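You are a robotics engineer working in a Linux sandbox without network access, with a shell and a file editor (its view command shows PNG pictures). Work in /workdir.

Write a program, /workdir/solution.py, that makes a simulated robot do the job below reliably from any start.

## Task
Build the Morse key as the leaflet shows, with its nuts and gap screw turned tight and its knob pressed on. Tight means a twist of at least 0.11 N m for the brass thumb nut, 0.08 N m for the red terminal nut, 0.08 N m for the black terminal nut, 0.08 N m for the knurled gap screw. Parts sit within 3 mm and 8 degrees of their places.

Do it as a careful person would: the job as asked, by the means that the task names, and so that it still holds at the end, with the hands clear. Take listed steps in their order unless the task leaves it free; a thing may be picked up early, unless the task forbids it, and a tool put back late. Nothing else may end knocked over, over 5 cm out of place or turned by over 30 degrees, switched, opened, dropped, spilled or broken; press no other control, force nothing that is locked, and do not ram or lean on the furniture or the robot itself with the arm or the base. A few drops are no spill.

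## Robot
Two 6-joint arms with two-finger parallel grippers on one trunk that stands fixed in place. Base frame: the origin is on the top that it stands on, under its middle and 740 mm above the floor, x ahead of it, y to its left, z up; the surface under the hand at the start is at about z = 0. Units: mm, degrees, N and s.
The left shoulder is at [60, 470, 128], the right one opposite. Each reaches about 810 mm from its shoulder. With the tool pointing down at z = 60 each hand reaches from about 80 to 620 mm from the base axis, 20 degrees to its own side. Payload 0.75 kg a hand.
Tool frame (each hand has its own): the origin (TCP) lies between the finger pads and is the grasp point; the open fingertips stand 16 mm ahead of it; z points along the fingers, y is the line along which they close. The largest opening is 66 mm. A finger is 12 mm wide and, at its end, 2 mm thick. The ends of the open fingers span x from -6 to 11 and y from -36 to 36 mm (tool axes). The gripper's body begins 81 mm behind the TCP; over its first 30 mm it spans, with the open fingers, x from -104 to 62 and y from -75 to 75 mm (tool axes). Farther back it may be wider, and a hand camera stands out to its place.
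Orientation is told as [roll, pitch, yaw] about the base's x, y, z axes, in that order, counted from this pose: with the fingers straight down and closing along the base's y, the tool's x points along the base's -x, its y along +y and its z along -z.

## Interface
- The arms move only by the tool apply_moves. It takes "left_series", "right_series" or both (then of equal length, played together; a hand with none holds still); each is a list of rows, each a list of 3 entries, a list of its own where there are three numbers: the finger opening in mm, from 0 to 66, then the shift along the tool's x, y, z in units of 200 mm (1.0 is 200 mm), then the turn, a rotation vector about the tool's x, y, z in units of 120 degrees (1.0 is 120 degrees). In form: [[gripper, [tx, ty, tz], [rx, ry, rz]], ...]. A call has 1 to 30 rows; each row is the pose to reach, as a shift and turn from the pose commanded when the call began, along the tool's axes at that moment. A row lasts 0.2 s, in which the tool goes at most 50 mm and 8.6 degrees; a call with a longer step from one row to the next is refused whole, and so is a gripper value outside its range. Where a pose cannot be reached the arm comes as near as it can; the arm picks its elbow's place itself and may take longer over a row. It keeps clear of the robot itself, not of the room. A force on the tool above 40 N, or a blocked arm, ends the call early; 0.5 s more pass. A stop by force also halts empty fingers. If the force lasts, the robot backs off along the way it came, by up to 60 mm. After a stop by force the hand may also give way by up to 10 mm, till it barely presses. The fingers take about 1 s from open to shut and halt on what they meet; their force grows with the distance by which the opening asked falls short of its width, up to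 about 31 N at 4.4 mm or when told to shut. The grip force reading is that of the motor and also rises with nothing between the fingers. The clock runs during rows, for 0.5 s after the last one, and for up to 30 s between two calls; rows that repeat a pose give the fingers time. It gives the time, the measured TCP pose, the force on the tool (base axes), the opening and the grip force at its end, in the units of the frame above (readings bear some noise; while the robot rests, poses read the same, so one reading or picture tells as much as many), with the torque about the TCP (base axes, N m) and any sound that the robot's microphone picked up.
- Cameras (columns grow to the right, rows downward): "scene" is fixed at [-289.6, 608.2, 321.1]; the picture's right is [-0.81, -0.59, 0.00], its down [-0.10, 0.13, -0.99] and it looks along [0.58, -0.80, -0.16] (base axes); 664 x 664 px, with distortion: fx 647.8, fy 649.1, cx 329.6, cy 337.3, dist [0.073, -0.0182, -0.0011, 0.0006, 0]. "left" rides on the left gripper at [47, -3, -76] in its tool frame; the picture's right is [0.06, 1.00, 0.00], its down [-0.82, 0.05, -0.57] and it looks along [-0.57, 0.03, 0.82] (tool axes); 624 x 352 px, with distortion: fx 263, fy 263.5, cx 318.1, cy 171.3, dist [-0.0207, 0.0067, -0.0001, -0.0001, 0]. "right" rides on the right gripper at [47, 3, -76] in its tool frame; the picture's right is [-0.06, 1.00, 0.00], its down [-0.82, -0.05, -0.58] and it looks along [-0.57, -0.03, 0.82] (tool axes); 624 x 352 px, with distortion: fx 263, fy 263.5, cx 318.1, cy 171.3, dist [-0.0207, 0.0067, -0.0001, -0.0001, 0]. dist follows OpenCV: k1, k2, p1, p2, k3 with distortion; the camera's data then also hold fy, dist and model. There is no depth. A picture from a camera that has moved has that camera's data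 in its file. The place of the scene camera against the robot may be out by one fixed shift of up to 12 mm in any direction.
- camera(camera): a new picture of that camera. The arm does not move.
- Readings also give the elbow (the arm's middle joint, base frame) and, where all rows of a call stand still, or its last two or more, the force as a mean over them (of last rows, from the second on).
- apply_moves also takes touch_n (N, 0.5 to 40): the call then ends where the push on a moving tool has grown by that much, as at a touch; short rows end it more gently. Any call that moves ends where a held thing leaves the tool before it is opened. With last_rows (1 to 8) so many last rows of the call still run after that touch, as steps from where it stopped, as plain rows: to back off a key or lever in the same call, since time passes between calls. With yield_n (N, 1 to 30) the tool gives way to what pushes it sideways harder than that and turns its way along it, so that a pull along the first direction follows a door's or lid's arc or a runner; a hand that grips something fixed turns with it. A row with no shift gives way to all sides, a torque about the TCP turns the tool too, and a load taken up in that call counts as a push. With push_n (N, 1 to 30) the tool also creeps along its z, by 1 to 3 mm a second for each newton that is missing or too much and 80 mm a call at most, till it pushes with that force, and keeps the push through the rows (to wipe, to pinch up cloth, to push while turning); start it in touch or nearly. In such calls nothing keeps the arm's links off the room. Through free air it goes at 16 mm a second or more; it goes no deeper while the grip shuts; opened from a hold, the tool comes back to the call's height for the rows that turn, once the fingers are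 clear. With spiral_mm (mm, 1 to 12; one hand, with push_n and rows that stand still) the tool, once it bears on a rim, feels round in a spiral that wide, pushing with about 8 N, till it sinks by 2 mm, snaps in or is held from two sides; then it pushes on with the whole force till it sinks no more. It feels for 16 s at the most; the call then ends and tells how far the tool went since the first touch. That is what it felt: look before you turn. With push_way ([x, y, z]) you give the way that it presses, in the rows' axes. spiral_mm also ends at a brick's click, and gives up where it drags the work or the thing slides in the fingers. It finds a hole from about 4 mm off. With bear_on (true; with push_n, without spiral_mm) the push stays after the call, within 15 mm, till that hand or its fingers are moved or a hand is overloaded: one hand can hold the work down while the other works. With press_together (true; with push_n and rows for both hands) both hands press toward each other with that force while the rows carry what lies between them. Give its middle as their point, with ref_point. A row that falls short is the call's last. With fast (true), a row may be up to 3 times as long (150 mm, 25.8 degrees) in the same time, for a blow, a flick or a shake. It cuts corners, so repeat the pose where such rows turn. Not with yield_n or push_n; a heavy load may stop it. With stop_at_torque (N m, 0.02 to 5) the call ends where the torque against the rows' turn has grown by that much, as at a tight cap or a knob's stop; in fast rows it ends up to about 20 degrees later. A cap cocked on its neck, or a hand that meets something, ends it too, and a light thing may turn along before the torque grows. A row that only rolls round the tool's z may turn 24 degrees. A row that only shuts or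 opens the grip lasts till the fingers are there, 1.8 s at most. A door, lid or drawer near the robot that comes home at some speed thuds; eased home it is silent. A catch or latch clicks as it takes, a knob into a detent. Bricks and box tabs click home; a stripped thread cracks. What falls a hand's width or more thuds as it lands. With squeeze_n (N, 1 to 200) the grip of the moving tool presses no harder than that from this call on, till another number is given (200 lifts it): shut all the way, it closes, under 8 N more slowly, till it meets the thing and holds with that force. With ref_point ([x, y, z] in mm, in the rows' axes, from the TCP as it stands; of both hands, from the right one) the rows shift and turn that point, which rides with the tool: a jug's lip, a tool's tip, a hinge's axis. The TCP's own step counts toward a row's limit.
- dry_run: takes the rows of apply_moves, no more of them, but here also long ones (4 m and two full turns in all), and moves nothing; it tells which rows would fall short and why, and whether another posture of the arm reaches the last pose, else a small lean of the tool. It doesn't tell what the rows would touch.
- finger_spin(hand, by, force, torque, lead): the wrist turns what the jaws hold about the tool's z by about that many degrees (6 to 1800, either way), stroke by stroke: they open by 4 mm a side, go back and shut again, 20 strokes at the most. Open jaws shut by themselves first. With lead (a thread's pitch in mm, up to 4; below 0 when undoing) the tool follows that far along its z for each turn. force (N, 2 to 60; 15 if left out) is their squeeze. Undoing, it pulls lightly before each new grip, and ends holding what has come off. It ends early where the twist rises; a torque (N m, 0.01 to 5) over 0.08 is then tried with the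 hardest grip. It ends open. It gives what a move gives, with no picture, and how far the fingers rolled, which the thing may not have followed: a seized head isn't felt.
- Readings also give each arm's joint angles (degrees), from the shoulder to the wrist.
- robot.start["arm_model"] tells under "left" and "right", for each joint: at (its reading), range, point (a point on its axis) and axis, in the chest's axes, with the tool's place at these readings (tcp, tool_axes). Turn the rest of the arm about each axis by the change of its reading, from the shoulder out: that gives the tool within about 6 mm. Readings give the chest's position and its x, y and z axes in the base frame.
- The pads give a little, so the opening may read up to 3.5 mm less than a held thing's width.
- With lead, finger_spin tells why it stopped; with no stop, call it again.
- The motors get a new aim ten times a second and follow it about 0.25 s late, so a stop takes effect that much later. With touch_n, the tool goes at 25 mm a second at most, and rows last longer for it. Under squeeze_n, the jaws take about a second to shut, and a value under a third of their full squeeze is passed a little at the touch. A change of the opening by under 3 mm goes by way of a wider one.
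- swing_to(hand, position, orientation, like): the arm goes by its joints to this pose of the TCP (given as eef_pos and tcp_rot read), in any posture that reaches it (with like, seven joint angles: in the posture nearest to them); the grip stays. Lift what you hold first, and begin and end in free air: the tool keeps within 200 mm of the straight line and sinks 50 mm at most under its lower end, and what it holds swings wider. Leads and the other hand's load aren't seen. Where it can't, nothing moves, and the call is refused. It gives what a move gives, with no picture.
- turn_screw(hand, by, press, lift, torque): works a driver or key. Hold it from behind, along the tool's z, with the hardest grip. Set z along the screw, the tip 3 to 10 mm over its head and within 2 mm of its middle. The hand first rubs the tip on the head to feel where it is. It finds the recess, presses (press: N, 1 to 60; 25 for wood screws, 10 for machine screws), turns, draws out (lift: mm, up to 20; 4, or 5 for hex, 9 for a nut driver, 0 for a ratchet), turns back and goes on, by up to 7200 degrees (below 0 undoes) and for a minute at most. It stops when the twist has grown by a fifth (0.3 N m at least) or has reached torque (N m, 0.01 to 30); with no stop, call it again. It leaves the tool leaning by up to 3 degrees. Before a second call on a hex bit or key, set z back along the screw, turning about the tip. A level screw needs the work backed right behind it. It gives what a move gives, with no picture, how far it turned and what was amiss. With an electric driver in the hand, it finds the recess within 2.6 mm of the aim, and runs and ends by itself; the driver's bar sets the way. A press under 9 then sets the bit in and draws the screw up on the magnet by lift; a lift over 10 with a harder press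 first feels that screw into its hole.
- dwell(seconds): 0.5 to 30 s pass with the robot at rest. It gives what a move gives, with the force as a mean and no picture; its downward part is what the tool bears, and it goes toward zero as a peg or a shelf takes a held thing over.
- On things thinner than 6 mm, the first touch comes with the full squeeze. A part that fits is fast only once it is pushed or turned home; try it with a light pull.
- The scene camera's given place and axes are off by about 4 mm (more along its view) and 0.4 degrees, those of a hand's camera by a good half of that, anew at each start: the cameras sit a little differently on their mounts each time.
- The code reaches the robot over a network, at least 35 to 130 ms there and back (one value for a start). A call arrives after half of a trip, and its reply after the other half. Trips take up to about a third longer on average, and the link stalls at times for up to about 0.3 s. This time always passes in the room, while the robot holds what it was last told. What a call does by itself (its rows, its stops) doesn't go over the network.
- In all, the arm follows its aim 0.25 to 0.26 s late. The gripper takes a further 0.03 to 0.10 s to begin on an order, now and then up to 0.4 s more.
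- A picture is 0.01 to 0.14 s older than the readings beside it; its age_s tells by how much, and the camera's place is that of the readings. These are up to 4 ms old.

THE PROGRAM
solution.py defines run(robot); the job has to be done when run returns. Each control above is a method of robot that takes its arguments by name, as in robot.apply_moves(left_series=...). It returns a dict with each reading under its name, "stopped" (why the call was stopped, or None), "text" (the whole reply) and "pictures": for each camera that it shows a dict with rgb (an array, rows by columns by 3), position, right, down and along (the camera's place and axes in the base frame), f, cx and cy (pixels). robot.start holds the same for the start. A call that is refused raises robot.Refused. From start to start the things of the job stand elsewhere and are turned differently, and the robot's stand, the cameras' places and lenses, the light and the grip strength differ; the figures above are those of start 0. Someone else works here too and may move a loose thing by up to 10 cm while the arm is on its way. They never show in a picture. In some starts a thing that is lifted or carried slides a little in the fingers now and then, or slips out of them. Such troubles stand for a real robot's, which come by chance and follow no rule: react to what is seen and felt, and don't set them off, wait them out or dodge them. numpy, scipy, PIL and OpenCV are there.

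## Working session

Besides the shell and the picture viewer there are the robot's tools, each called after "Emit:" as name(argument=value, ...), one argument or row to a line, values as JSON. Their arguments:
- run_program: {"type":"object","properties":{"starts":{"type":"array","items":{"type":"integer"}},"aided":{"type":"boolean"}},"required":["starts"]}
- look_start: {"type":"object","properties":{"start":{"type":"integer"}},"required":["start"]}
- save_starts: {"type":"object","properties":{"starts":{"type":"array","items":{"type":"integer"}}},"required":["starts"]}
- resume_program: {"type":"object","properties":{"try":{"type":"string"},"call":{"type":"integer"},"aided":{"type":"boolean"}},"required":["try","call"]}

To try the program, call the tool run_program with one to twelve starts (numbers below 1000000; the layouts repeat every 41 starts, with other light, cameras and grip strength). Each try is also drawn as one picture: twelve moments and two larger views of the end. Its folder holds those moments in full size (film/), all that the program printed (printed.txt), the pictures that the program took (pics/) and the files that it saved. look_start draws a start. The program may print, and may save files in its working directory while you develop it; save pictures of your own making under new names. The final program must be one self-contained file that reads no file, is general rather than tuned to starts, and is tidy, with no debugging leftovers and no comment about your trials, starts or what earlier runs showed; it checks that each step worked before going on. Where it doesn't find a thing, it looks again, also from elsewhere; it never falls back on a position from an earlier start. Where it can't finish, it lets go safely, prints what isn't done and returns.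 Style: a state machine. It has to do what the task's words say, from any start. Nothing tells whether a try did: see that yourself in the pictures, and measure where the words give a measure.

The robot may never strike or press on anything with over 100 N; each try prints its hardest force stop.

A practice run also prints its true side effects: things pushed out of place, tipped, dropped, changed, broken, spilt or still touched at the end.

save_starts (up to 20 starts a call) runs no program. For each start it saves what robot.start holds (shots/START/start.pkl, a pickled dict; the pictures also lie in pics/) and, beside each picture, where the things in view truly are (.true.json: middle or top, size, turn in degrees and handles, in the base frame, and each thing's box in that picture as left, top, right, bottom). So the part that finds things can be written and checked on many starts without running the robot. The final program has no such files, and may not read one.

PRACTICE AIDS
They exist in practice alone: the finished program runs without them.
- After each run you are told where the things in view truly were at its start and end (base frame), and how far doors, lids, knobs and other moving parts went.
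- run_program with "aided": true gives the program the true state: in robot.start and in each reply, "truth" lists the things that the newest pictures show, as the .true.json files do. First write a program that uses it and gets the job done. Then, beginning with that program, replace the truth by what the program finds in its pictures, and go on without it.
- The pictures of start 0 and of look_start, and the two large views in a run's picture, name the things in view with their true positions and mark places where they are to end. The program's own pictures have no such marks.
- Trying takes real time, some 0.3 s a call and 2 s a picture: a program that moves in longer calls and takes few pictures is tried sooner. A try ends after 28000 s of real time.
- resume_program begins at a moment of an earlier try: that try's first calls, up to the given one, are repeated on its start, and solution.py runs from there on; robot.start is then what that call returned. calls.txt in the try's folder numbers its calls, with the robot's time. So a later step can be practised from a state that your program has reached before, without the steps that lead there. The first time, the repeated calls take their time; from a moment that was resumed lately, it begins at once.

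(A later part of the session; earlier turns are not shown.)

```bash
cd /workdir && cat src/00_head* src/10_geom* src/20_shapes* src/25_models* src/27_kinds*
```

```text
"""Build the Morse key of the leaflet with two soft arms and their hand cameras."""

from dataclasses import dataclass
from functools import cached_property

import cv2
import numpy as np
from scipy.spatial import ConvexHull
from scipy.spatial.transform import Rotation


# ------------------------------------------------------------------ geometry

DOWN = np.diag([-1.0, 1.0, -1.0])
UP = np.array([0.0, 0.0, 1.0])


def turn(vector):
    """The rotation matrix of a rotation vector in degrees."""
    return cv2.Rodrigues(np.radians(np.array(vector, float)))[0]


def turn_vector(matrix):
    return Rotation.from_matrix(matrix[:3, :3]).as_rotvec(degrees=True)


def pose(place=(0, 0, 0), axes=None):
    frame = np.eye(4)
    frame[:3, 3] = place
    if axes is not None:
        frame[:3, :3] = axes
    return frame


def level_pose(place, yaw=0.0):
    return pose(place, turn([0, 0, yaw]))


def hand_axes(yaw, pitch=0.0):
    """Tool axes with the fingers down; a negative pitch points them away from the camera's side."""
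    return turn([0, 0, yaw]) @ turn([0, pitch, 0]) @ DOWN


def inv(frame):
    return pose(-frame[:3, :3].T @ frame[:3, 3], frame[:3, :3].T)


def carry(frame, points):
    return np.asarray(points, float) @ frame[:3, :3].T + frame[:3, 3]


def unit(vector):
    vector = np.asarray(vector, float)
    return vector / np.maximum(np.linalg.norm(vector, axis=-1, keepdims=True), 1e-9)


def norm(vector):
    return float(np.linalg.norm(vector))


def wrap(angle, period=360.0):
    return (angle + period / 2) % period - period / 2


def heading(vector):
    return float(np.degrees(np.arctan2(vector[1], vector[0])))


def angle_between(a, b):
    return float(np.degrees(np.arccos(np.clip(unit(a) @ unit(b), -1, 1))))


def swing(a, b):
    """The smallest rotation that takes direction a to direction b."""
    axis = np.cross(a, b)
    if norm(axis) < 1e-9:
        axis = np.cross(a, [0.6, 0.8, 0.0])
    return turn(unit(axis) * angle_between(a, b))


def offset(a, b):
    """The shift (mm) and turn (degrees) from pose a to pose b, in the axes both are given in."""
    return np.concatenate([b[:3, 3] - a[:3, 3], turn_vector(b[:3, :3] @ a[:3, :3].T)])


def nudged(frame, change):
    return pose(frame[:3, 3] + change[:3], turn(change[3:]) @ frame[:3, :3])


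def shifted(frame, shift):
    return pose(frame[:3, 3] + shift, frame[:3, :3])


def between(a, b, share):
    return nudged(a, offset(a, b) * share)


def spread_of(sigmas, axes=np.eye(3)):
    """The covariance of a pose whose three shifts and three turns are uncertain along the given axes."""
    return turned_spread(np.diag(np.square(np.array(sigmas, float))), axes)


def turned_spread(spread, axes):
    both = np.kron(np.eye(2), axes[:3, :3])
    return both @ spread @ both.T


# ------------------------------------------------------------------ shapes

GREEN, TABLE, BLACK, BRASS, RED, STEEL, BLUE, WOOD, FINGER, HOLE, MIRROR = range(11)


class Solid:
    """A convex piece: its face planes, and its edges with the two faces that meet at each."""

    def __init__(self, points, stuff, creases=True):
        self.points = np.asarray(points, float)
        self.stuff = stuff
        hull = ConvexHull(self.points)
        normals = hull.equations[:, :3]
        ends, sides = [], []
        for face, neighbours in enumerate(hull.neighbors):
            for corner, other in enumerate(neighbours):
                if other > face and normals[face] @ normals[other] < 0.9999:
                    ends.append(np.delete(hull.simplices[face], corner))
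                    sides.append((normals[face], normals[other]))
        self.ends, self.sides = np.array(ends), np.array(sides)
        self.sharp = creases & (np.sum(self.sides[:, 0] * self.sides[:, 1], axis=1) < 0.3)
        self.planes = hull.equations[np.unique(hull.equations.round(4), axis=0, return_index=True)[1]]


class Shape:
    """Convex pieces that move as one."""

    def __init__(self, *solids):
        self.solids = solids
        firsts = np.cumsum([0] + [len(s.points) for s in solids])
        self.points = np.vstack([s.points for s in solids])
        self.ends = np.vstack([s.ends + first for s, first in zip(solids, firsts)])
        self.sides = np.vstack([s.sides for s in solids])
        self.sharp = np.concatenate([s.sharp for s in solids])
        self.owner = np.concatenate([np.full(len(s.ends), i) for i, s in enumerate(solids)])
        self.planes = np.vstack([s.planes for s in solids])
        self.counts = np.array([len(s.planes) for s in solids])
        self.stuff = np.array([s.stuff for s in solids])
        self.middles = np.array([s.points.mean(axis=0) for s in solids])


def block(xs, ys, zs, stuff, corner=0.0, bevel=0.0, creases=True):
    """A box; its upright corners may be rounded and its level edges too."""
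    angles = np.radians([0, 30, 60, 90] if corner else [0])
    levels = [(zs[0], 0), (zs[1], 0)]
    if bevel:
        arc = [(bevel * (1 - np.sin(a)), bevel * (1 - np.cos(a))) for a in np.radians([0, 45, 90])]
        levels = [(zs[0] + rise, inset) for rise, inset in arc] + [(zs[1] - rise, inset) for rise, inset in arc]
    points = [(x - sx * (corner - (corner - inset) * np.cos(a)), y - sy * (corner - (corner - inset) * np.sin(a)), z)
              for sx, x in zip((-1, 1), xs) for sy, y in zip((-1, 1), ys) for a in angles for z, inset in levels]
    return Solid(points, stuff, creases)


def turned(profile, stuff, at=(0, 0), sides=24, axes=np.eye(3), creases=True):
    """A convex body of revolution from (radius, height) pairs."""
    angles = np.arange(sides) * 2 * np.pi / sides
    points = np.array([(r * np.cos(a), r * np.sin(a), z) for r, z in profile for a in angles])
    return Solid(points @ axes.T + [at[0], at[1], at[2] if len(at) > 2 else 0], stuff, creases)


def rod(radius, low, high, stuff, at=(0, 0), **more):
    return turned([(radius, low), (radius, high)], stuff, at, **more)


def post(radius, low, high, stuff, at):
    """A pin with a chamfered end."""
    return turned([(radius, low), (radius, high - 1.2), (radius - 1.2, high)], stuff, at, 12, creases=False)


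def mark(radius, height, stuff=HOLE, at=(0, 0)):
    """A round patch in a level face, such as the mouth of a hole."""
    return rod(radius, height - 0.03, height + 0.03, stuff, at, sides=24, creases=False)


def finger_pair(gap):
    """Both fingers in the tool's frame: the two wedges that end in the tips, and all that they hide."""
    def level(xs, ys, z, side):
        return [(x, side * (y + gap / 2), z) for x in xs for y in ys]

    wedges, roots = [], []
    for side in (-1, 1):
        knee = level((-16.4, 17.9), (3.9, 15.0), -26, side)
        wedges.append(Solid(level((-1.5, 8.3), (-0.2, 1.75), 15.6, side) + knee, FINGER, False))
        roots.append(Solid(knee + level((-20.8, 20.7), (4.5, 19), -38, side), FINGER, False))
        roots.append(Solid(level((-19.8, 19.7), (4.5, 18), -35, side) + level((-22.8, 25.2), (5, 21), -43, side)
                           + level((-26.8, 27.2), (6, 22), -62, side), FINGER, False))
    return Shape(*wedges), Shape(*roots)


def base_shape():
    """The key's base; x runs from the terminals to the contact ring, z up from the board."""
    solids = [block((-100, 100), (-46, 46), (2.9, 22), BLACK, 3.7, 3.5),
              rod(10.5, 22, 23.7, RED, (-84, -32), creases=False),
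              rod(4.8, 22, 28.7, BRASS, (-52, 0), sides=16),
              post(3.0, 22, 30.7, BRASS, (24, 0)),
              turned([(9.75, 22), (9.75, 25.9), (8.75, 26.9)], BRASS, (56, 0), creases=False)]
    for side in (-1, 1):
        solids += [block((-28, -4), sorted((9 * side, 36.9 * side)), (22, 47.4), BRASS),
                   post(2.35, 47.4, 67, BRASS, (-16, 28 * side)),
                   rod(6.95, 23.7, 27.5, BRASS, (-84, 32 * side), sides=6, axes=turn([0, 0, 30])),
                   post(2.5, 27.5, 39.8, BRASS, (-84, 32 * side))]
    return Shape(*solids)


BOARD_TOP = 9.0
BASE = base_shape()
PLATE = BASE.solids[0]
SPRING = Shape(rod(6.25, 0, 13.6, BLUE, creases=False))
STUD = Shape(rod(6.5, 0, 11, MIRROR, creases=False), rod(2.5, 11, 13, STEEL, sides=12, creases=False),
             mark(6.5, 11, STEEL), mark(6.5, 0, STEEL))
LEVER = Shape(block((-73, 73), (-5.9, 5.9), (0, 9.7), BRASS, 3.5),
              block((-33, -19), (-8.2, 8.2), (0, 9.72), BRASS, creases=False),
              rod(2.5, -17.5, 17.5, STEEL, (-26, 0, 8), sides=12, axes=turn([90, 0, 0]), creases=False),
              post(3.0, 9.7, 26, STEEL, (61, 0)), mark(2.8, 9.7, at=(-62, 0)))
BRIDGE = Shape(block((-38, 38), (-12, 12), (0, 6.5), BRASS, 5), mark(2.9, 6.5, at=(28, 0)), mark(2.9, 6.5, at=(-28, 0)))
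THUMB_NUT = Shape(rod(7.1, 0, 3.5, BRASS, creases=False), rod(9.4, 3.5, 13.5, BRASS), mark(3.2, 13.5))
GAP_SCREW = Shape(rod(2.5, 0, 18, MIRROR, sides=12, creases=False), rod(4, 18, 21, MIRROR, sides=12, creases=False),
                  rod(8.5, 21, 31.5, MIRROR, creases=False), mark(8.5, 31.5, STEEL))
DISC = Shape(rod(22, 0, 3.8, BLACK, sides=36, creases=False))
KNOB = Shape(rod(8.8, 0, 15.3, BLACK, creases=False),
             turned([(13.5, 15.3), (14.5, 20.8), (14.5, 21.9), (12, 25.5), (3, 28)], BLACK, creases=False))
BLACK_NUT, RED_NUT = (Shape(turned([(8.95, 0), (8.95, 12.4), (7.4, 16.8)], stuff, creases=False)) for stuff in (BLACK, RED))


@dataclass(frozen=True, eq=False)
class Kind:
    """What is known of a sort of part. Its frame has z up from its underside, and x along it if it is long."""

    name: str
    shape: Shape
    stuff: int
    size: tuple         # length and width of the patch that it shows from above
    level: float        # height of that patch over the floor
    tilts: tuple        # the tilts at which it can rest
    grip: float         # height of the place to hold it
    width: float        # its width there
    bite: float         # how far the fingertips go past that place

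    @property
    def round(self):
        return self.size[0] == self.size[1]


spring = Kind("coil spring", SPRING, BLUE, (12, 12), 9, (0, 90), 9.0, 12.5, 4.0)
stud = Kind("contact stud", STUD, STEEL, (13, 13), 11, (0, 90, 180), 8.5, 13.0, 3.0)
lever = Kind("lever", LEVER, BRASS, (146, 13), 15, (0,), 5.0, 11.8, 4.0)
bridge = Kind("bridge", BRIDGE, BRASS, (76, 24), 12, (0,), 3.5, 24.0, 3.0)
thumb_nut = Kind("brass thumb nut", THUMB_NUT, BRASS, (19, 19), 11, (0, 90, 180), 8.5, 18.8, 4.5)
gap_screw = Kind("gap screw", GAP_SCREW, STEEL, (17, 17), 30, (0, 90, 180), 26.3, 17.0, 4.5)
disc = Kind("finger disc", DISC, BLACK, (44, 44), 10, (0,), 2.0, 44.0, 3.5)
knob = Kind("knob", KNOB, BLACK, (28, 28), 19, (0, 74, 175), 20.5, 28.5, 6.5)
black_nut = Kind("black terminal nut", BLACK_NUT, BLACK, (18, 18), 11, (0, 90, 180), 8.5, 17.9, 4.5)
red_nut = Kind("red terminal nut", RED_NUT, RED, (18, 18), 11, (0, 90, 180), 8.5, 17.9, 4.5)
plate = Kind("base", BASE, BLACK, (200, 92), 22, (0,), 0, 0, 0)
KINDS = (lever, bridge, disc, knob, thumb_nut, black_nut, red_nut, spring, gap_screw, stud)
```

```bash
cd /workdir && cat src/28_palette* src/30_sight* src/35_fit* src/37_chart* src/38_rest*
```

```text
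# The colours of each stuff, once the board is balanced to BOARD_COLOUR: share, middle tone and spread of the tone.
BOARD_COLOUR = np.array([84.0, 110.0, 90.0])
PALETTE = [
    (GREEN, 0.8, (5.65, -0.084, 0.023), (0.22, 0.009, 0.006)),
    (GREEN, 0.2, (5.15, -0.080, 0.025), (0.25, 0.012, 0.008)),
    (TABLE, 0.7, (6.22, 0.018, 0.049), (0.20, 0.005, 0.006)),
    (TABLE, 0.3, (5.75, 0.020, 0.057), (0.25, 0.006, 0.008)),
    (BLACK, 0.25, (4.45, -0.045, 0.028), (0.28, 0.034, 0.016)),
    (BLACK, 0.45, (4.88, 0.010, 0.020), (0.20, 0.010, 0.010)),
    (BLACK, 0.3, (5.25, 0.005, 0.007), (0.30, 0.006, 0.006)),
    (BRASS, 0.6, (5.35, 0.076, 0.259), (0.60, 0.041, 0.042)),
    (BRASS, 0.1, (6.45, 0.040, 0.200), (0.12, 0.035, 0.045)),
    (BRASS, 0.3, (5.70, 0.107, 0.266), (0.30, 0.012, 0.018)),
    (RED, 0.65, (5.42, 0.379, 0.226), (0.35, 0.045, 0.028)),
    (RED, 0.35, (5.85, 0.214, 0.122), (0.30, 0.050, 0.030)),
    (STEEL, 0.7, (5.85, 0.004, 0.019), (0.27, 0.006, 0.008)),
    (STEEL, 0.3, (6.44, 0.001, 0.005), (0.20, 0.005, 0.009)),
    (BLUE, 0.5, (4.79, -0.074, -0.067), (0.35, 0.024, 0.036)),
    (BLUE, 0.5, (5.32, -0.059, -0.070), (0.28, 0.016, 0.022)),
    (WOOD, 1.0, (5.70, 0.072, 0.150), (0.35, 0.014, 0.018)),
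    (FINGER, 1.0, (4.72, 0.002, 0.031), (0.30, 0.014, 0.013)),
    (HOLE, 1.0, (4.5, 0.02, 0.1), (0.6, 0.1, 0.15)),
]


# ------------------------------------------------------------------ seeing

class Picture:
    """One picture of a hand camera. Points are in the camera's frame: right, down, along."""

    def __init__(self, shot, balance=(1.0, 1.0, 1.0)):
        self.rgb = cv2.GaussianBlur(shot["rgb"].astype(np.float32), (0, 0), 0.6) * np.float32(balance)
        self.focus = np.array([shot["f"], shot.get("fy", shot["f"])])
        self.centre = np.array([shot["cx"], shot["cy"]])
        self.dist = np.array(shot.get("dist", np.zeros(5)), float)
        self.size = np.array(self.rgb.shape[1::-1])

    @cached_property
    def shows(self):
        """For each pixel and stuff, from 0 to 1: the chance that it shows that stuff."""
        like = np.exp(likeness(self.rgb))
        like[..., BLACK] += like[..., FINGER]
        like[..., FINGER] = like[..., BLACK]
        return like / (like[..., :FINGER].sum(axis=2, keepdims=True) + 0.3)

    @cached_property
    def odd(self):
        """For each pixel, from 0 to 1: how much a dull colour differs from the colours around it."""
        around = cv2.medianBlur(np.uint8(self.rgb.clip(0, 255)), 41).astype(np.float32)
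        differs = np.linalg.norm((tone(self.rgb) - tone(around))[..., 1:], axis=2)
        return np.clip(differs / 0.018 - 0.3, 0, 1) * (1 - self.shows[..., [BRASS, RED, WOOD]].sum(axis=2))

    def distort(self, flat):
        k1, k2, p1, p2, k3 = self.dist
        x, y = flat[..., 0], flat[..., 1]
        rr = np.minimum(x * x + y * y, 4.0)
        gain = 1 + rr * (k1 + rr * (k2 + rr * k3))
        return np.stack([x * gain + 2 * p1 * x * y + p2 * (rr + 2 * x * x),
                         y * gain + 2 * p2 * x * y + p1 * (rr + 2 * y * y)], axis=-1)

    def pixels(self, points):
        points = np.asarray(points, float)
        return self.distort(points[..., :2] / np.maximum(points[..., 2:], 1.0)) * self.focus + self.centre

    def rays(self, pixels):
        goal = (np.asarray(pixels, float) - self.centre) / self.focus
        flat = goal.copy()
        for _ in range(3):
            flat += goal - self.distort(flat)
        return np.concatenate([flat, np.ones_like(flat[..., :1])], axis=-1)

    def holds(self, pixels, margin=3):
        return np.all((pixels >= margin) & (pixels <= self.size - 1 - margin), axis=-1)

    def silhouette(self, bodies, grow=0, without=None):
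        """The pixels that these (shape, pose) pairs cover."""
        mask = np.zeros(self.rgb.shape[:2], np.uint8)
        for shape, at in bodies:
            for solid in shape.solids:
                points = carry(at, solid.points)
                if solid is not without and points[:, 2].max() > 20:
                    cv2.fillConvexPoly(mask, cv2.convexHull(np.int32(16 * self.pixels(points).clip(-4000, 4000))), 1, shift=4)
        return cv2.dilate(mask, np.ones((2 * grow + 1, 2 * grow + 1))) > 0

    def sample(self, pixels):
        """Colours at a table of pixel positions."""
        return cv2.remap(self.rgb, pixels.astype(np.float32), None, cv2.INTER_LINEAR, borderMode=cv2.BORDER_REPLICATE)


def tone(rgb):
    """Log brightness, red over green and yellow over blue."""
    total = rgb.sum(axis=-1) + 20.0
    red, green, blue = rgb[..., 0], rgb[..., 1], rgb[..., 2]
    return np.stack([np.log(total), (red - green) / total, ((red + green) / 2 - blue) / total], axis=-1)


def likeness(rgb):
    """For each colour, the log likelihood that it shows each stuff (last axis)."""
    tones = tone(rgb)
    result = np.full(rgb.shape[:-1] + (MIRROR + 1,), 0.02, np.float32)
    for stuff, share, middle, spread in PALETTE:
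        distance = np.square((tones - np.float32(middle)) / np.float32(spread)).sum(axis=-1)
        result[..., stuff] += share / np.prod(spread) / 15.7 * (1 + distance / 8) ** -5.5
    return np.log(result)


def cast(rays, bodies):
    """For rays from the camera: the depth and number of the first piece that each meets among (shape, pose) pairs."""
    normals = np.vstack([s.planes[:, :3] @ at[:3, :3].T for s, at in bodies])
    offsets = np.concatenate([s.planes[:, 3] - s.planes[:, :3] @ at[:3, :3].T @ at[:3, 3] for s, at in bodies])
    counts = np.concatenate([s.counts for s, _ in bodies])
    firsts = np.cumsum(counts) - counts
    slope = rays.astype(np.float32) @ normals.T.astype(np.float32)
    slope[slope == 0] = 1e-9
    depth = -offsets.astype(np.float32) / slope
    enter = np.maximum.reduceat(np.where(slope < 0, depth, 0), firsts, axis=1)
    leave = np.minimum.reduceat(np.where(slope > 0, depth, 1e9), firsts, axis=1)
    enter[enter >= leave] = 1e9
    piece = enter.argmin(axis=1)
    return enter[np.arange(len(rays)), piece], piece


class Outline:
    """Points along the visible edges of a shape, with their outward normals and the stuffs on both sides."""

    def __init__(self, picture, shape, at, others, step=3.0):
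        corners = carry(at, shape.points)
        spots = picture.pixels(corners)
        first, last = shape.ends.T
        facing = np.einsum("esk,ek->es", shape.sides, inv(at)[:3, 3] - shape.points[first]) > 0
        rim = facing[:, 0] != facing[:, 1]
        edges = np.flatnonzero((rim | (facing[:, 0] & shape.sharp)) & (np.maximum(corners[first, 2], corners[last, 2]) > 30))
        span = np.minimum(np.linalg.norm(spots[first[edges]] - spots[last[edges]], axis=1), 900)
        counts = np.ceil(span / step).astype(int) * (span > 0.3)
        edge = np.repeat(edges, counts)
        share = (np.arange(len(edge)) - np.repeat(np.cumsum(counts) - counts, counts) + 0.5) / np.repeat(counts, counts)
        weight = np.repeat(span / np.maximum(counts, 1), counts) / step
        way = corners[last[edge]] - corners[first[edge]]
        seen = corners[first[edge]] + share[:, None] * way
        pixels = picture.pixels(seen)
        keep = picture.holds(pixels) & (seen[:, 2] > 30)
        edge, share, weight, way, seen, pixels = (v[keep] for v in (edge, share, weight, way, seen, pixels))
        normal = unit(picture.pixels(seen + 0.1 * unit(way)) - pixels)[:, ::-1] * [1, -1]
        inward = picture.pixels(seen + 0.1 * unit(carry(at, shape.middles)[shape.owner[edge]] - seen)) - pixels
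        normal *= -np.sign(np.sum(normal * inward, axis=1, keepdims=True))
        bodies = [(shape, at)] + list(others)
        stuffs = np.concatenate([s.stuff for s, _ in bodies])
        depth, piece = cast(picture.rays(np.vstack([pixels - 0.7 * normal, pixels + 2.0 * normal])), bodies)
        stuff = np.where(depth < 1e8, stuffs[piece], -1).reshape(2, -1)
        depth, piece = depth.reshape(2, -1), piece.reshape(2, -1)
        slack = 1.5 + 0.025 * seen[:, 2]
        keep = (piece[0] == shape.owner[edge]) & (depth[1] > seen[:, 2] - slack)
        keep &= ~rim[edge] | (stuff[0] != stuff[1]) | (depth[1] > seen[:, 2] + 2 * slack)
        self.points = carry(inv(at), seen[keep])
        self.edge, self.share, self.weight = edge[keep], share[keep], weight[keep]
        self.pixels, self.normal = pixels[keep], normal[keep]
        self.inner, self.outer = stuff[0, keep], np.where(stuff[1] == MIRROR, -1, stuff[1])[keep]
        self.faint = (self.inner == self.outer) | np.isin(self.inner, (HOLE, MIRROR)) | ((self.inner == BLACK) & (self.outer == FINGER))

    def __len__(self):
        return len(self.points)

    def search(self, picture, reach):
        """Move along each normal to the edge that fits best; gives its distance (pixels) and how good it is."""
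        steps = np.arange(-reach - 3, reach + 4)
        strip = picture.sample(self.pixels[:, None] + steps[None, :, None] * self.normal[:, None])
        rows = np.arange(len(self))
        change = np.linalg.norm(strip[:, 2:] - strip[:, :-2], axis=2)
        level = np.sqrt(np.linalg.norm(strip[:, 2:] + strip[:, :-2], axis=2) + 30)
        middle, before, after = change[:, 2:-2], change[:, 1:-3], change[:, 3:-1]
        strength = (change / level)[:, 2:-2]
        like = likeness(strip)
        inner = like[rows, :, self.inner]
        rivals = np.where(np.arange(MIRROR + 1) == self.inner[:, None, None], -9, like)[:, :, :FINGER].max(axis=2)
        outer = np.where((self.outer >= 0)[:, None], like[rows, :, self.outer], rivals)
        vote = np.tanh((inner - outer) / 3)
        inside, outside = (vote[:, :-6] + vote[:, 1:-5]) / 2, (vote[:, 5:-1] + vote[:, 6:]) / 2
        match = np.clip((inside - outside) / 1.5, 0.0, 1.0)
        own = np.tanh(np.clip(inner - like.max(axis=2) + 4, 0, 4) / 2)
        own[self.inner == MIRROR] = 0.8
        match = np.where(self.faint[:, None], 0.5 * own[:, 5:-1], match)
        worth = strength ** 2 / (strength ** 2 + 0.5) * match * ((middle >= before) & (middle > after))
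        best = np.argmax(worth * np.exp(-0.5 * (steps[3:-3] / (0.7 * reach)) ** 2), axis=1)
        low, top, high = before[rows, best], middle[rows, best], after[rows, best]
        fine = np.clip((high - low) / (2 * np.maximum(2 * top - low - high, 1e-3)), -0.5, 0.5)
        return steps[3:-3][best] + fine, worth[rows, best]


class Fit:
    """The pose of a shape in a picture, found by drawing its outline to the edges, starting from an uncertain guess."""

    FLOOR = spread_of([0.08, 0.08, 0.25, 0.08, 0.08, 0.05])

    def __init__(self, picture, shape, guess, spread, others=(), used=None):
        self.picture, self.shape, self.others, self.used = picture, shape, others, used
        self.at, self.spread, self.quality, self.length = guess, spread, 0.0, 0.0
        self.information, self.pull = np.zeros((6, 6)), np.zeros(6)
        outline = Outline(picture, shape, guess, others, 4.0)
        if len(outline) < 6:
            return
        slope = self.slopes(outline)
        doubt = 2.5 * np.sqrt(np.percentile(np.sum(slope @ spread * slope, axis=1), 80))
        if doubt > 7:
            self.slide(outline, int(min(doubt, 48)))
        for reach in (12, 8, 5, 3, 3) if doubt > 16 else (7, 5, 3, 3) if doubt > 4 else (4, 3, 3):
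            self.refine(guess, spread, reach)

    def slopes(self, outline):
        """How far each point of the outline moves along its normal as the pose changes."""
        points = carry(self.at, outline.points)
        normal = outline.normal * self.picture.focus
        shift = np.column_stack([normal / points[:, 2:], -np.sum(normal * points[:, :2], axis=1) / points[:, 2] ** 2])
        return np.hstack([shift, np.radians(np.cross(points - self.at[:3, 3], shift))])

    def slide(self, outline, reach):
        """Shift the whole outline across the picture to where its inside has the right colours and its outside has not."""
        keep = ~outline.faint
        if not keep.any():
            return
        steps = np.arange(-reach, reach + 1, 1 + reach // 20)
        shifts = np.stack(np.meshgrid(steps, steps), axis=-1).reshape(-1, 2)
        weight = outline.weight[keep] * np.where(outline.inner[keep] == BLACK, 1, 2)
        score = -0.02 * weight.sum() * np.sum(np.square(shifts / reach), axis=1)
        for side in (-2, 2):
            spots = np.round(outline.pixels[keep] + side * outline.normal[keep]).astype(int) + shifts[:, None]
            spots = np.clip(spots, 0, self.picture.size - 1)
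            score -= side * self.picture.shows[spots[..., 1], spots[..., 0], outline.inner[keep]] @ weight
        middle = outline.pixels.mean(axis=0)
        rays = unit(self.picture.rays([middle, middle + shifts[score.argmax()]]))
        moved = pose(axes=swing(*rays)) @ self.at
        slope = self.slopes(outline)
        gain = np.linalg.solve(slope.T @ slope / len(slope) + np.linalg.inv(self.spread), slope.T @ slope / len(slope))
        self.at = nudged(self.at, gain @ offset(self.at, moved))

    def refine(self, guess, spread, reach):
        outline = Outline(self.picture, self.shape, self.at, self.others, 2.5)
        if len(outline) < 6:
            self.quality = 0.0
            return
        distance, worth = outline.search(self.picture, reach)
        share = outline.weight * (1.0 if self.used is None else self.used(outline.points))
        edges = outline.pixels + outline.normal * distance[:, None]
        prior = np.linalg.inv(spread)
        for _ in range(5):
            miss = np.sum((self.picture.pixels(carry(self.at, outline.points)) - edges) * outline.normal, axis=1)
            weight = worth * share / (1 + (3 * miss / reach) ** 2) ** 2
            slope = self.slopes(outline)
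            information = slope.T @ (slope * weight[:, None])
            step = -np.linalg.solve(information + prior, slope.T @ (weight * miss) + prior @ offset(guess, self.at))
            self.at = nudged(self.at, step)
        damping = np.linalg.inv(np.eye(6) + information @ turned_spread(self.FLOOR, swing(UP, unit(self.at[:3, 3]))))
        self.information = damping @ information
        self.pull = damping @ (-slope.T @ (weight * miss) - information @ step)
        self.spread = np.linalg.inv(self.information + prior)
        self.outline, self.length = outline, 2.5 * share.sum()
        self.quality = weight.sum() / max(share.sum(), 1e-6)
        self.weight,self.share=weight,share


class View:
    """A picture with the true pose of its camera and the fingers that stand in it. Poses are in the robot's frame."""

    def __init__(self, picture, camera, fingers):
        self.picture, self.camera, self.fingers = picture, camera, fingers

    def framed(self, bodies):
        return [(shape, inv(self.camera) @ at) for shape, at in bodies]

    def fit(self, shape, guess, spread, others=()):
        back = inv(self.camera)
        fit = Fit(self.picture, shape, back @ guess, turned_spread(spread, back), self.fingers + self.framed(others))
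        fit.place, fit.doubt = self.camera @ fit.at, turned_spread(fit.spread, self.camera)
        return fit

    def pixels(self, points):
        return self.picture.pixels(carry(inv(self.camera), points))

    def sample(self, table, points):
        """The values that a table of the picture's size has where these points are seen; 0 outside."""
        return cv2.remap(np.float32(table), np.float32(self.pixels(points).clip(-9, 9999)), None, cv2.INTER_LINEAR)

    def cover(self, bodies, grow=0, without=None):
        return self.picture.silhouette(self.framed(bodies), grow, without)

    @cached_property
    def clear(self):
        """The pixels that the gripper leaves free."""
        clear = ~self.picture.silhouette(self.fingers, 5)
        clear[int(0.85 * len(clear)):] = False
        return clear


# ------------------------------------------------------------------ the table from above

CELL = 2.0


def patch(size, yaw=0.0):
    """A round or oblong patch as a table of cells."""
    span = int(np.hypot(*size) / 2 / CELL) + 1
    along, across = np.abs(np.tensordot(turn([0, 0, -yaw])[:2, :2], np.mgrid[-span:span + 1, -span:span + 1] * CELL, 1))
    outside = np.hypot(along, across) - size[0] / 2 if size[0] == size[1] else np.maximum(along - size[0] / 2, across - size[1] / 2)
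    return np.float32(np.clip(0.5 - outside / CELL, 0, 1))


def covers(kind, at, place, margin):
    """Whether a part at this level pose stands on that place, seen from above."""
    return bool(np.all(np.abs(carry(inv(at), place)[:2]) < np.array(kind.size) / 2 + margin))


class Grid:
    """A rectangle of the table in square cells, in which parts are sought."""

    def __init__(self, low, high):
        self.low = np.array(low[:2], float)
        self.count = np.round((np.array(high[:2]) - self.low) / CELL).astype(int)
        self.places = np.float32(np.moveaxis(np.indices(self.count), 0, -1) * CELL + self.low)

    def cells(self, points):
        cells = np.clip(np.round((np.asarray(points)[..., :2] - self.low) / CELL), 0, self.count - 1).astype(int)
        return cells[..., 0], cells[..., 1]

    def blend(self, views, tables, height):
        """The mean of what the views' tables hold at this height, and where any of them sees."""
        points = np.dstack([self.places, np.full(self.count, height, np.float32)])
        sums = 0
        for view, table in zip(views, tables):
            weight = (300 ** 2 / np.square(points - view.camera[:3, 3]).sum(axis=2)) ** 2
            sums = sums + weight[..., None] * view.sample(np.dstack([table, np.ones_like(view.clear)]) * view.clear[..., None], points)
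        return np.float32(sums[..., :-1] / np.maximum(sums[..., -1:], 1e-6)), sums[..., -1] > 0.02

    @staticmethod
    def evidence(view, kind, known):
        """For each pixel: the chance that it shows such a part, and that it shows what such a part may stand on."""
        shows = view.picture.shows
        if kind is plate:
            return np.dstack([shows[..., [BLACK, BRASS, RED]].sum(axis=2), shows[..., GREEN]])
        own = shows[..., kind.stuff]
        if kind.stuff in (STEEL, BLUE):
            own = np.maximum(own, 0.6 * view.picture.odd)
        key = view.cover(known, 1)
        taken = view.cover(known, 2, without=None if kind.stuff == BLACK else PLATE)
        return np.dstack([own * ~taken, np.maximum(shows[..., GREEN] + shows[..., TABLE], key)])

    def find(self, views, kind, known=(), count=6):
        """The likeliest places of such a part, apart from the known things, as (score, level pose of its patch)."""
        height = BOARD_TOP / 2 + kind.level
        shown, seen = self.blend(views, [self.evidence(view, kind, known) for view in views], height)
        layers = np.float32(np.dstack([shown, np.ones(self.count)]) * seen[..., None])
        yaws, scores = np.arange(0, 1 if kind.round else 180, 6), []
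        for yaw in yaws:
            patches = [patch(np.add(kind.size, more), yaw) for more in (-2, 4, 12, 32)]
            inner, close, rim, far = (cv2.filter2D(layers, -1, kernel, borderType=cv2.BORDER_CONSTANT) for kernel in patches)
            rim, far = rim - close, far - rim
            score = inner[..., 0] / np.maximum(inner[..., 2], 0.7 * patches[0].sum()) - 1.5 * rim[..., 0] / (rim[..., 2] + 1)
            scores.append(score * np.clip(2.5 * far[..., 1] / (far[..., 2] + 1) - 0.25, 0, 1))
        scores, yaws = np.max(scores, axis=0), yaws[np.argmax(scores, axis=0)]
        found = []
        while len(found) < count and scores.max() > 0.12:
            cell = np.unravel_index(scores.argmax(), scores.shape)
            found.append((float(scores[cell]), level_pose([*self.places[cell], height], yaws[cell])))
            scores[np.linalg.norm(self.places - self.places[cell], axis=2) < 0.55 * kind.size[0] + 8] = 0
        return found


def share_out(found, needed):
    """Let the surest sightings claim their places; a sighting on a place that another part claims counts less."""
    claims = []
    for score, kind, at in sorted(((score + kind.size[0] / 400, kind, at) for kind in found for score, at in found[kind]), key=lambda s: -s[0]):
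        free = not any(covers(other, there, at[:3, 3], 5) for other, there in claims)
        if free and sum(other is kind for other, _ in claims) < needed[kind]:
            claims.append((kind, at))
    return {kind: sorted(((score - 0.5 * any(covers(other, there, at[:3, 3], 5) for other, there in claims if there is not at), at)
                          for score, at in found[kind]), key=lambda s: -s[0]) for kind in found}


def resting(kind, tilt, yaw, floor, view, spot):
    """The pose of a part at rest on that floor, with its top leaning toward that yaw, that the view shows on that spot."""
    at = pose(axes=turn([0, 0, yaw]) @ turn([0, tilt, 0]))
    at[2, 3] = floor - carry(at, kind.shape.points)[:, 2].min()
    heights = kind.shape.points[:, 2]
    middle = carry(at, [0, 0, min(kind.level, heights.max()) if tilt == 0 else kind.grip if tilt < 135 else heights.max() / 3])
    ray = spot - view.camera[:3, 3]
    return shifted(at, view.camera[:3, 3] + ray * (middle[2] - view.camera[2, 3]) / ray[2] - middle)
```

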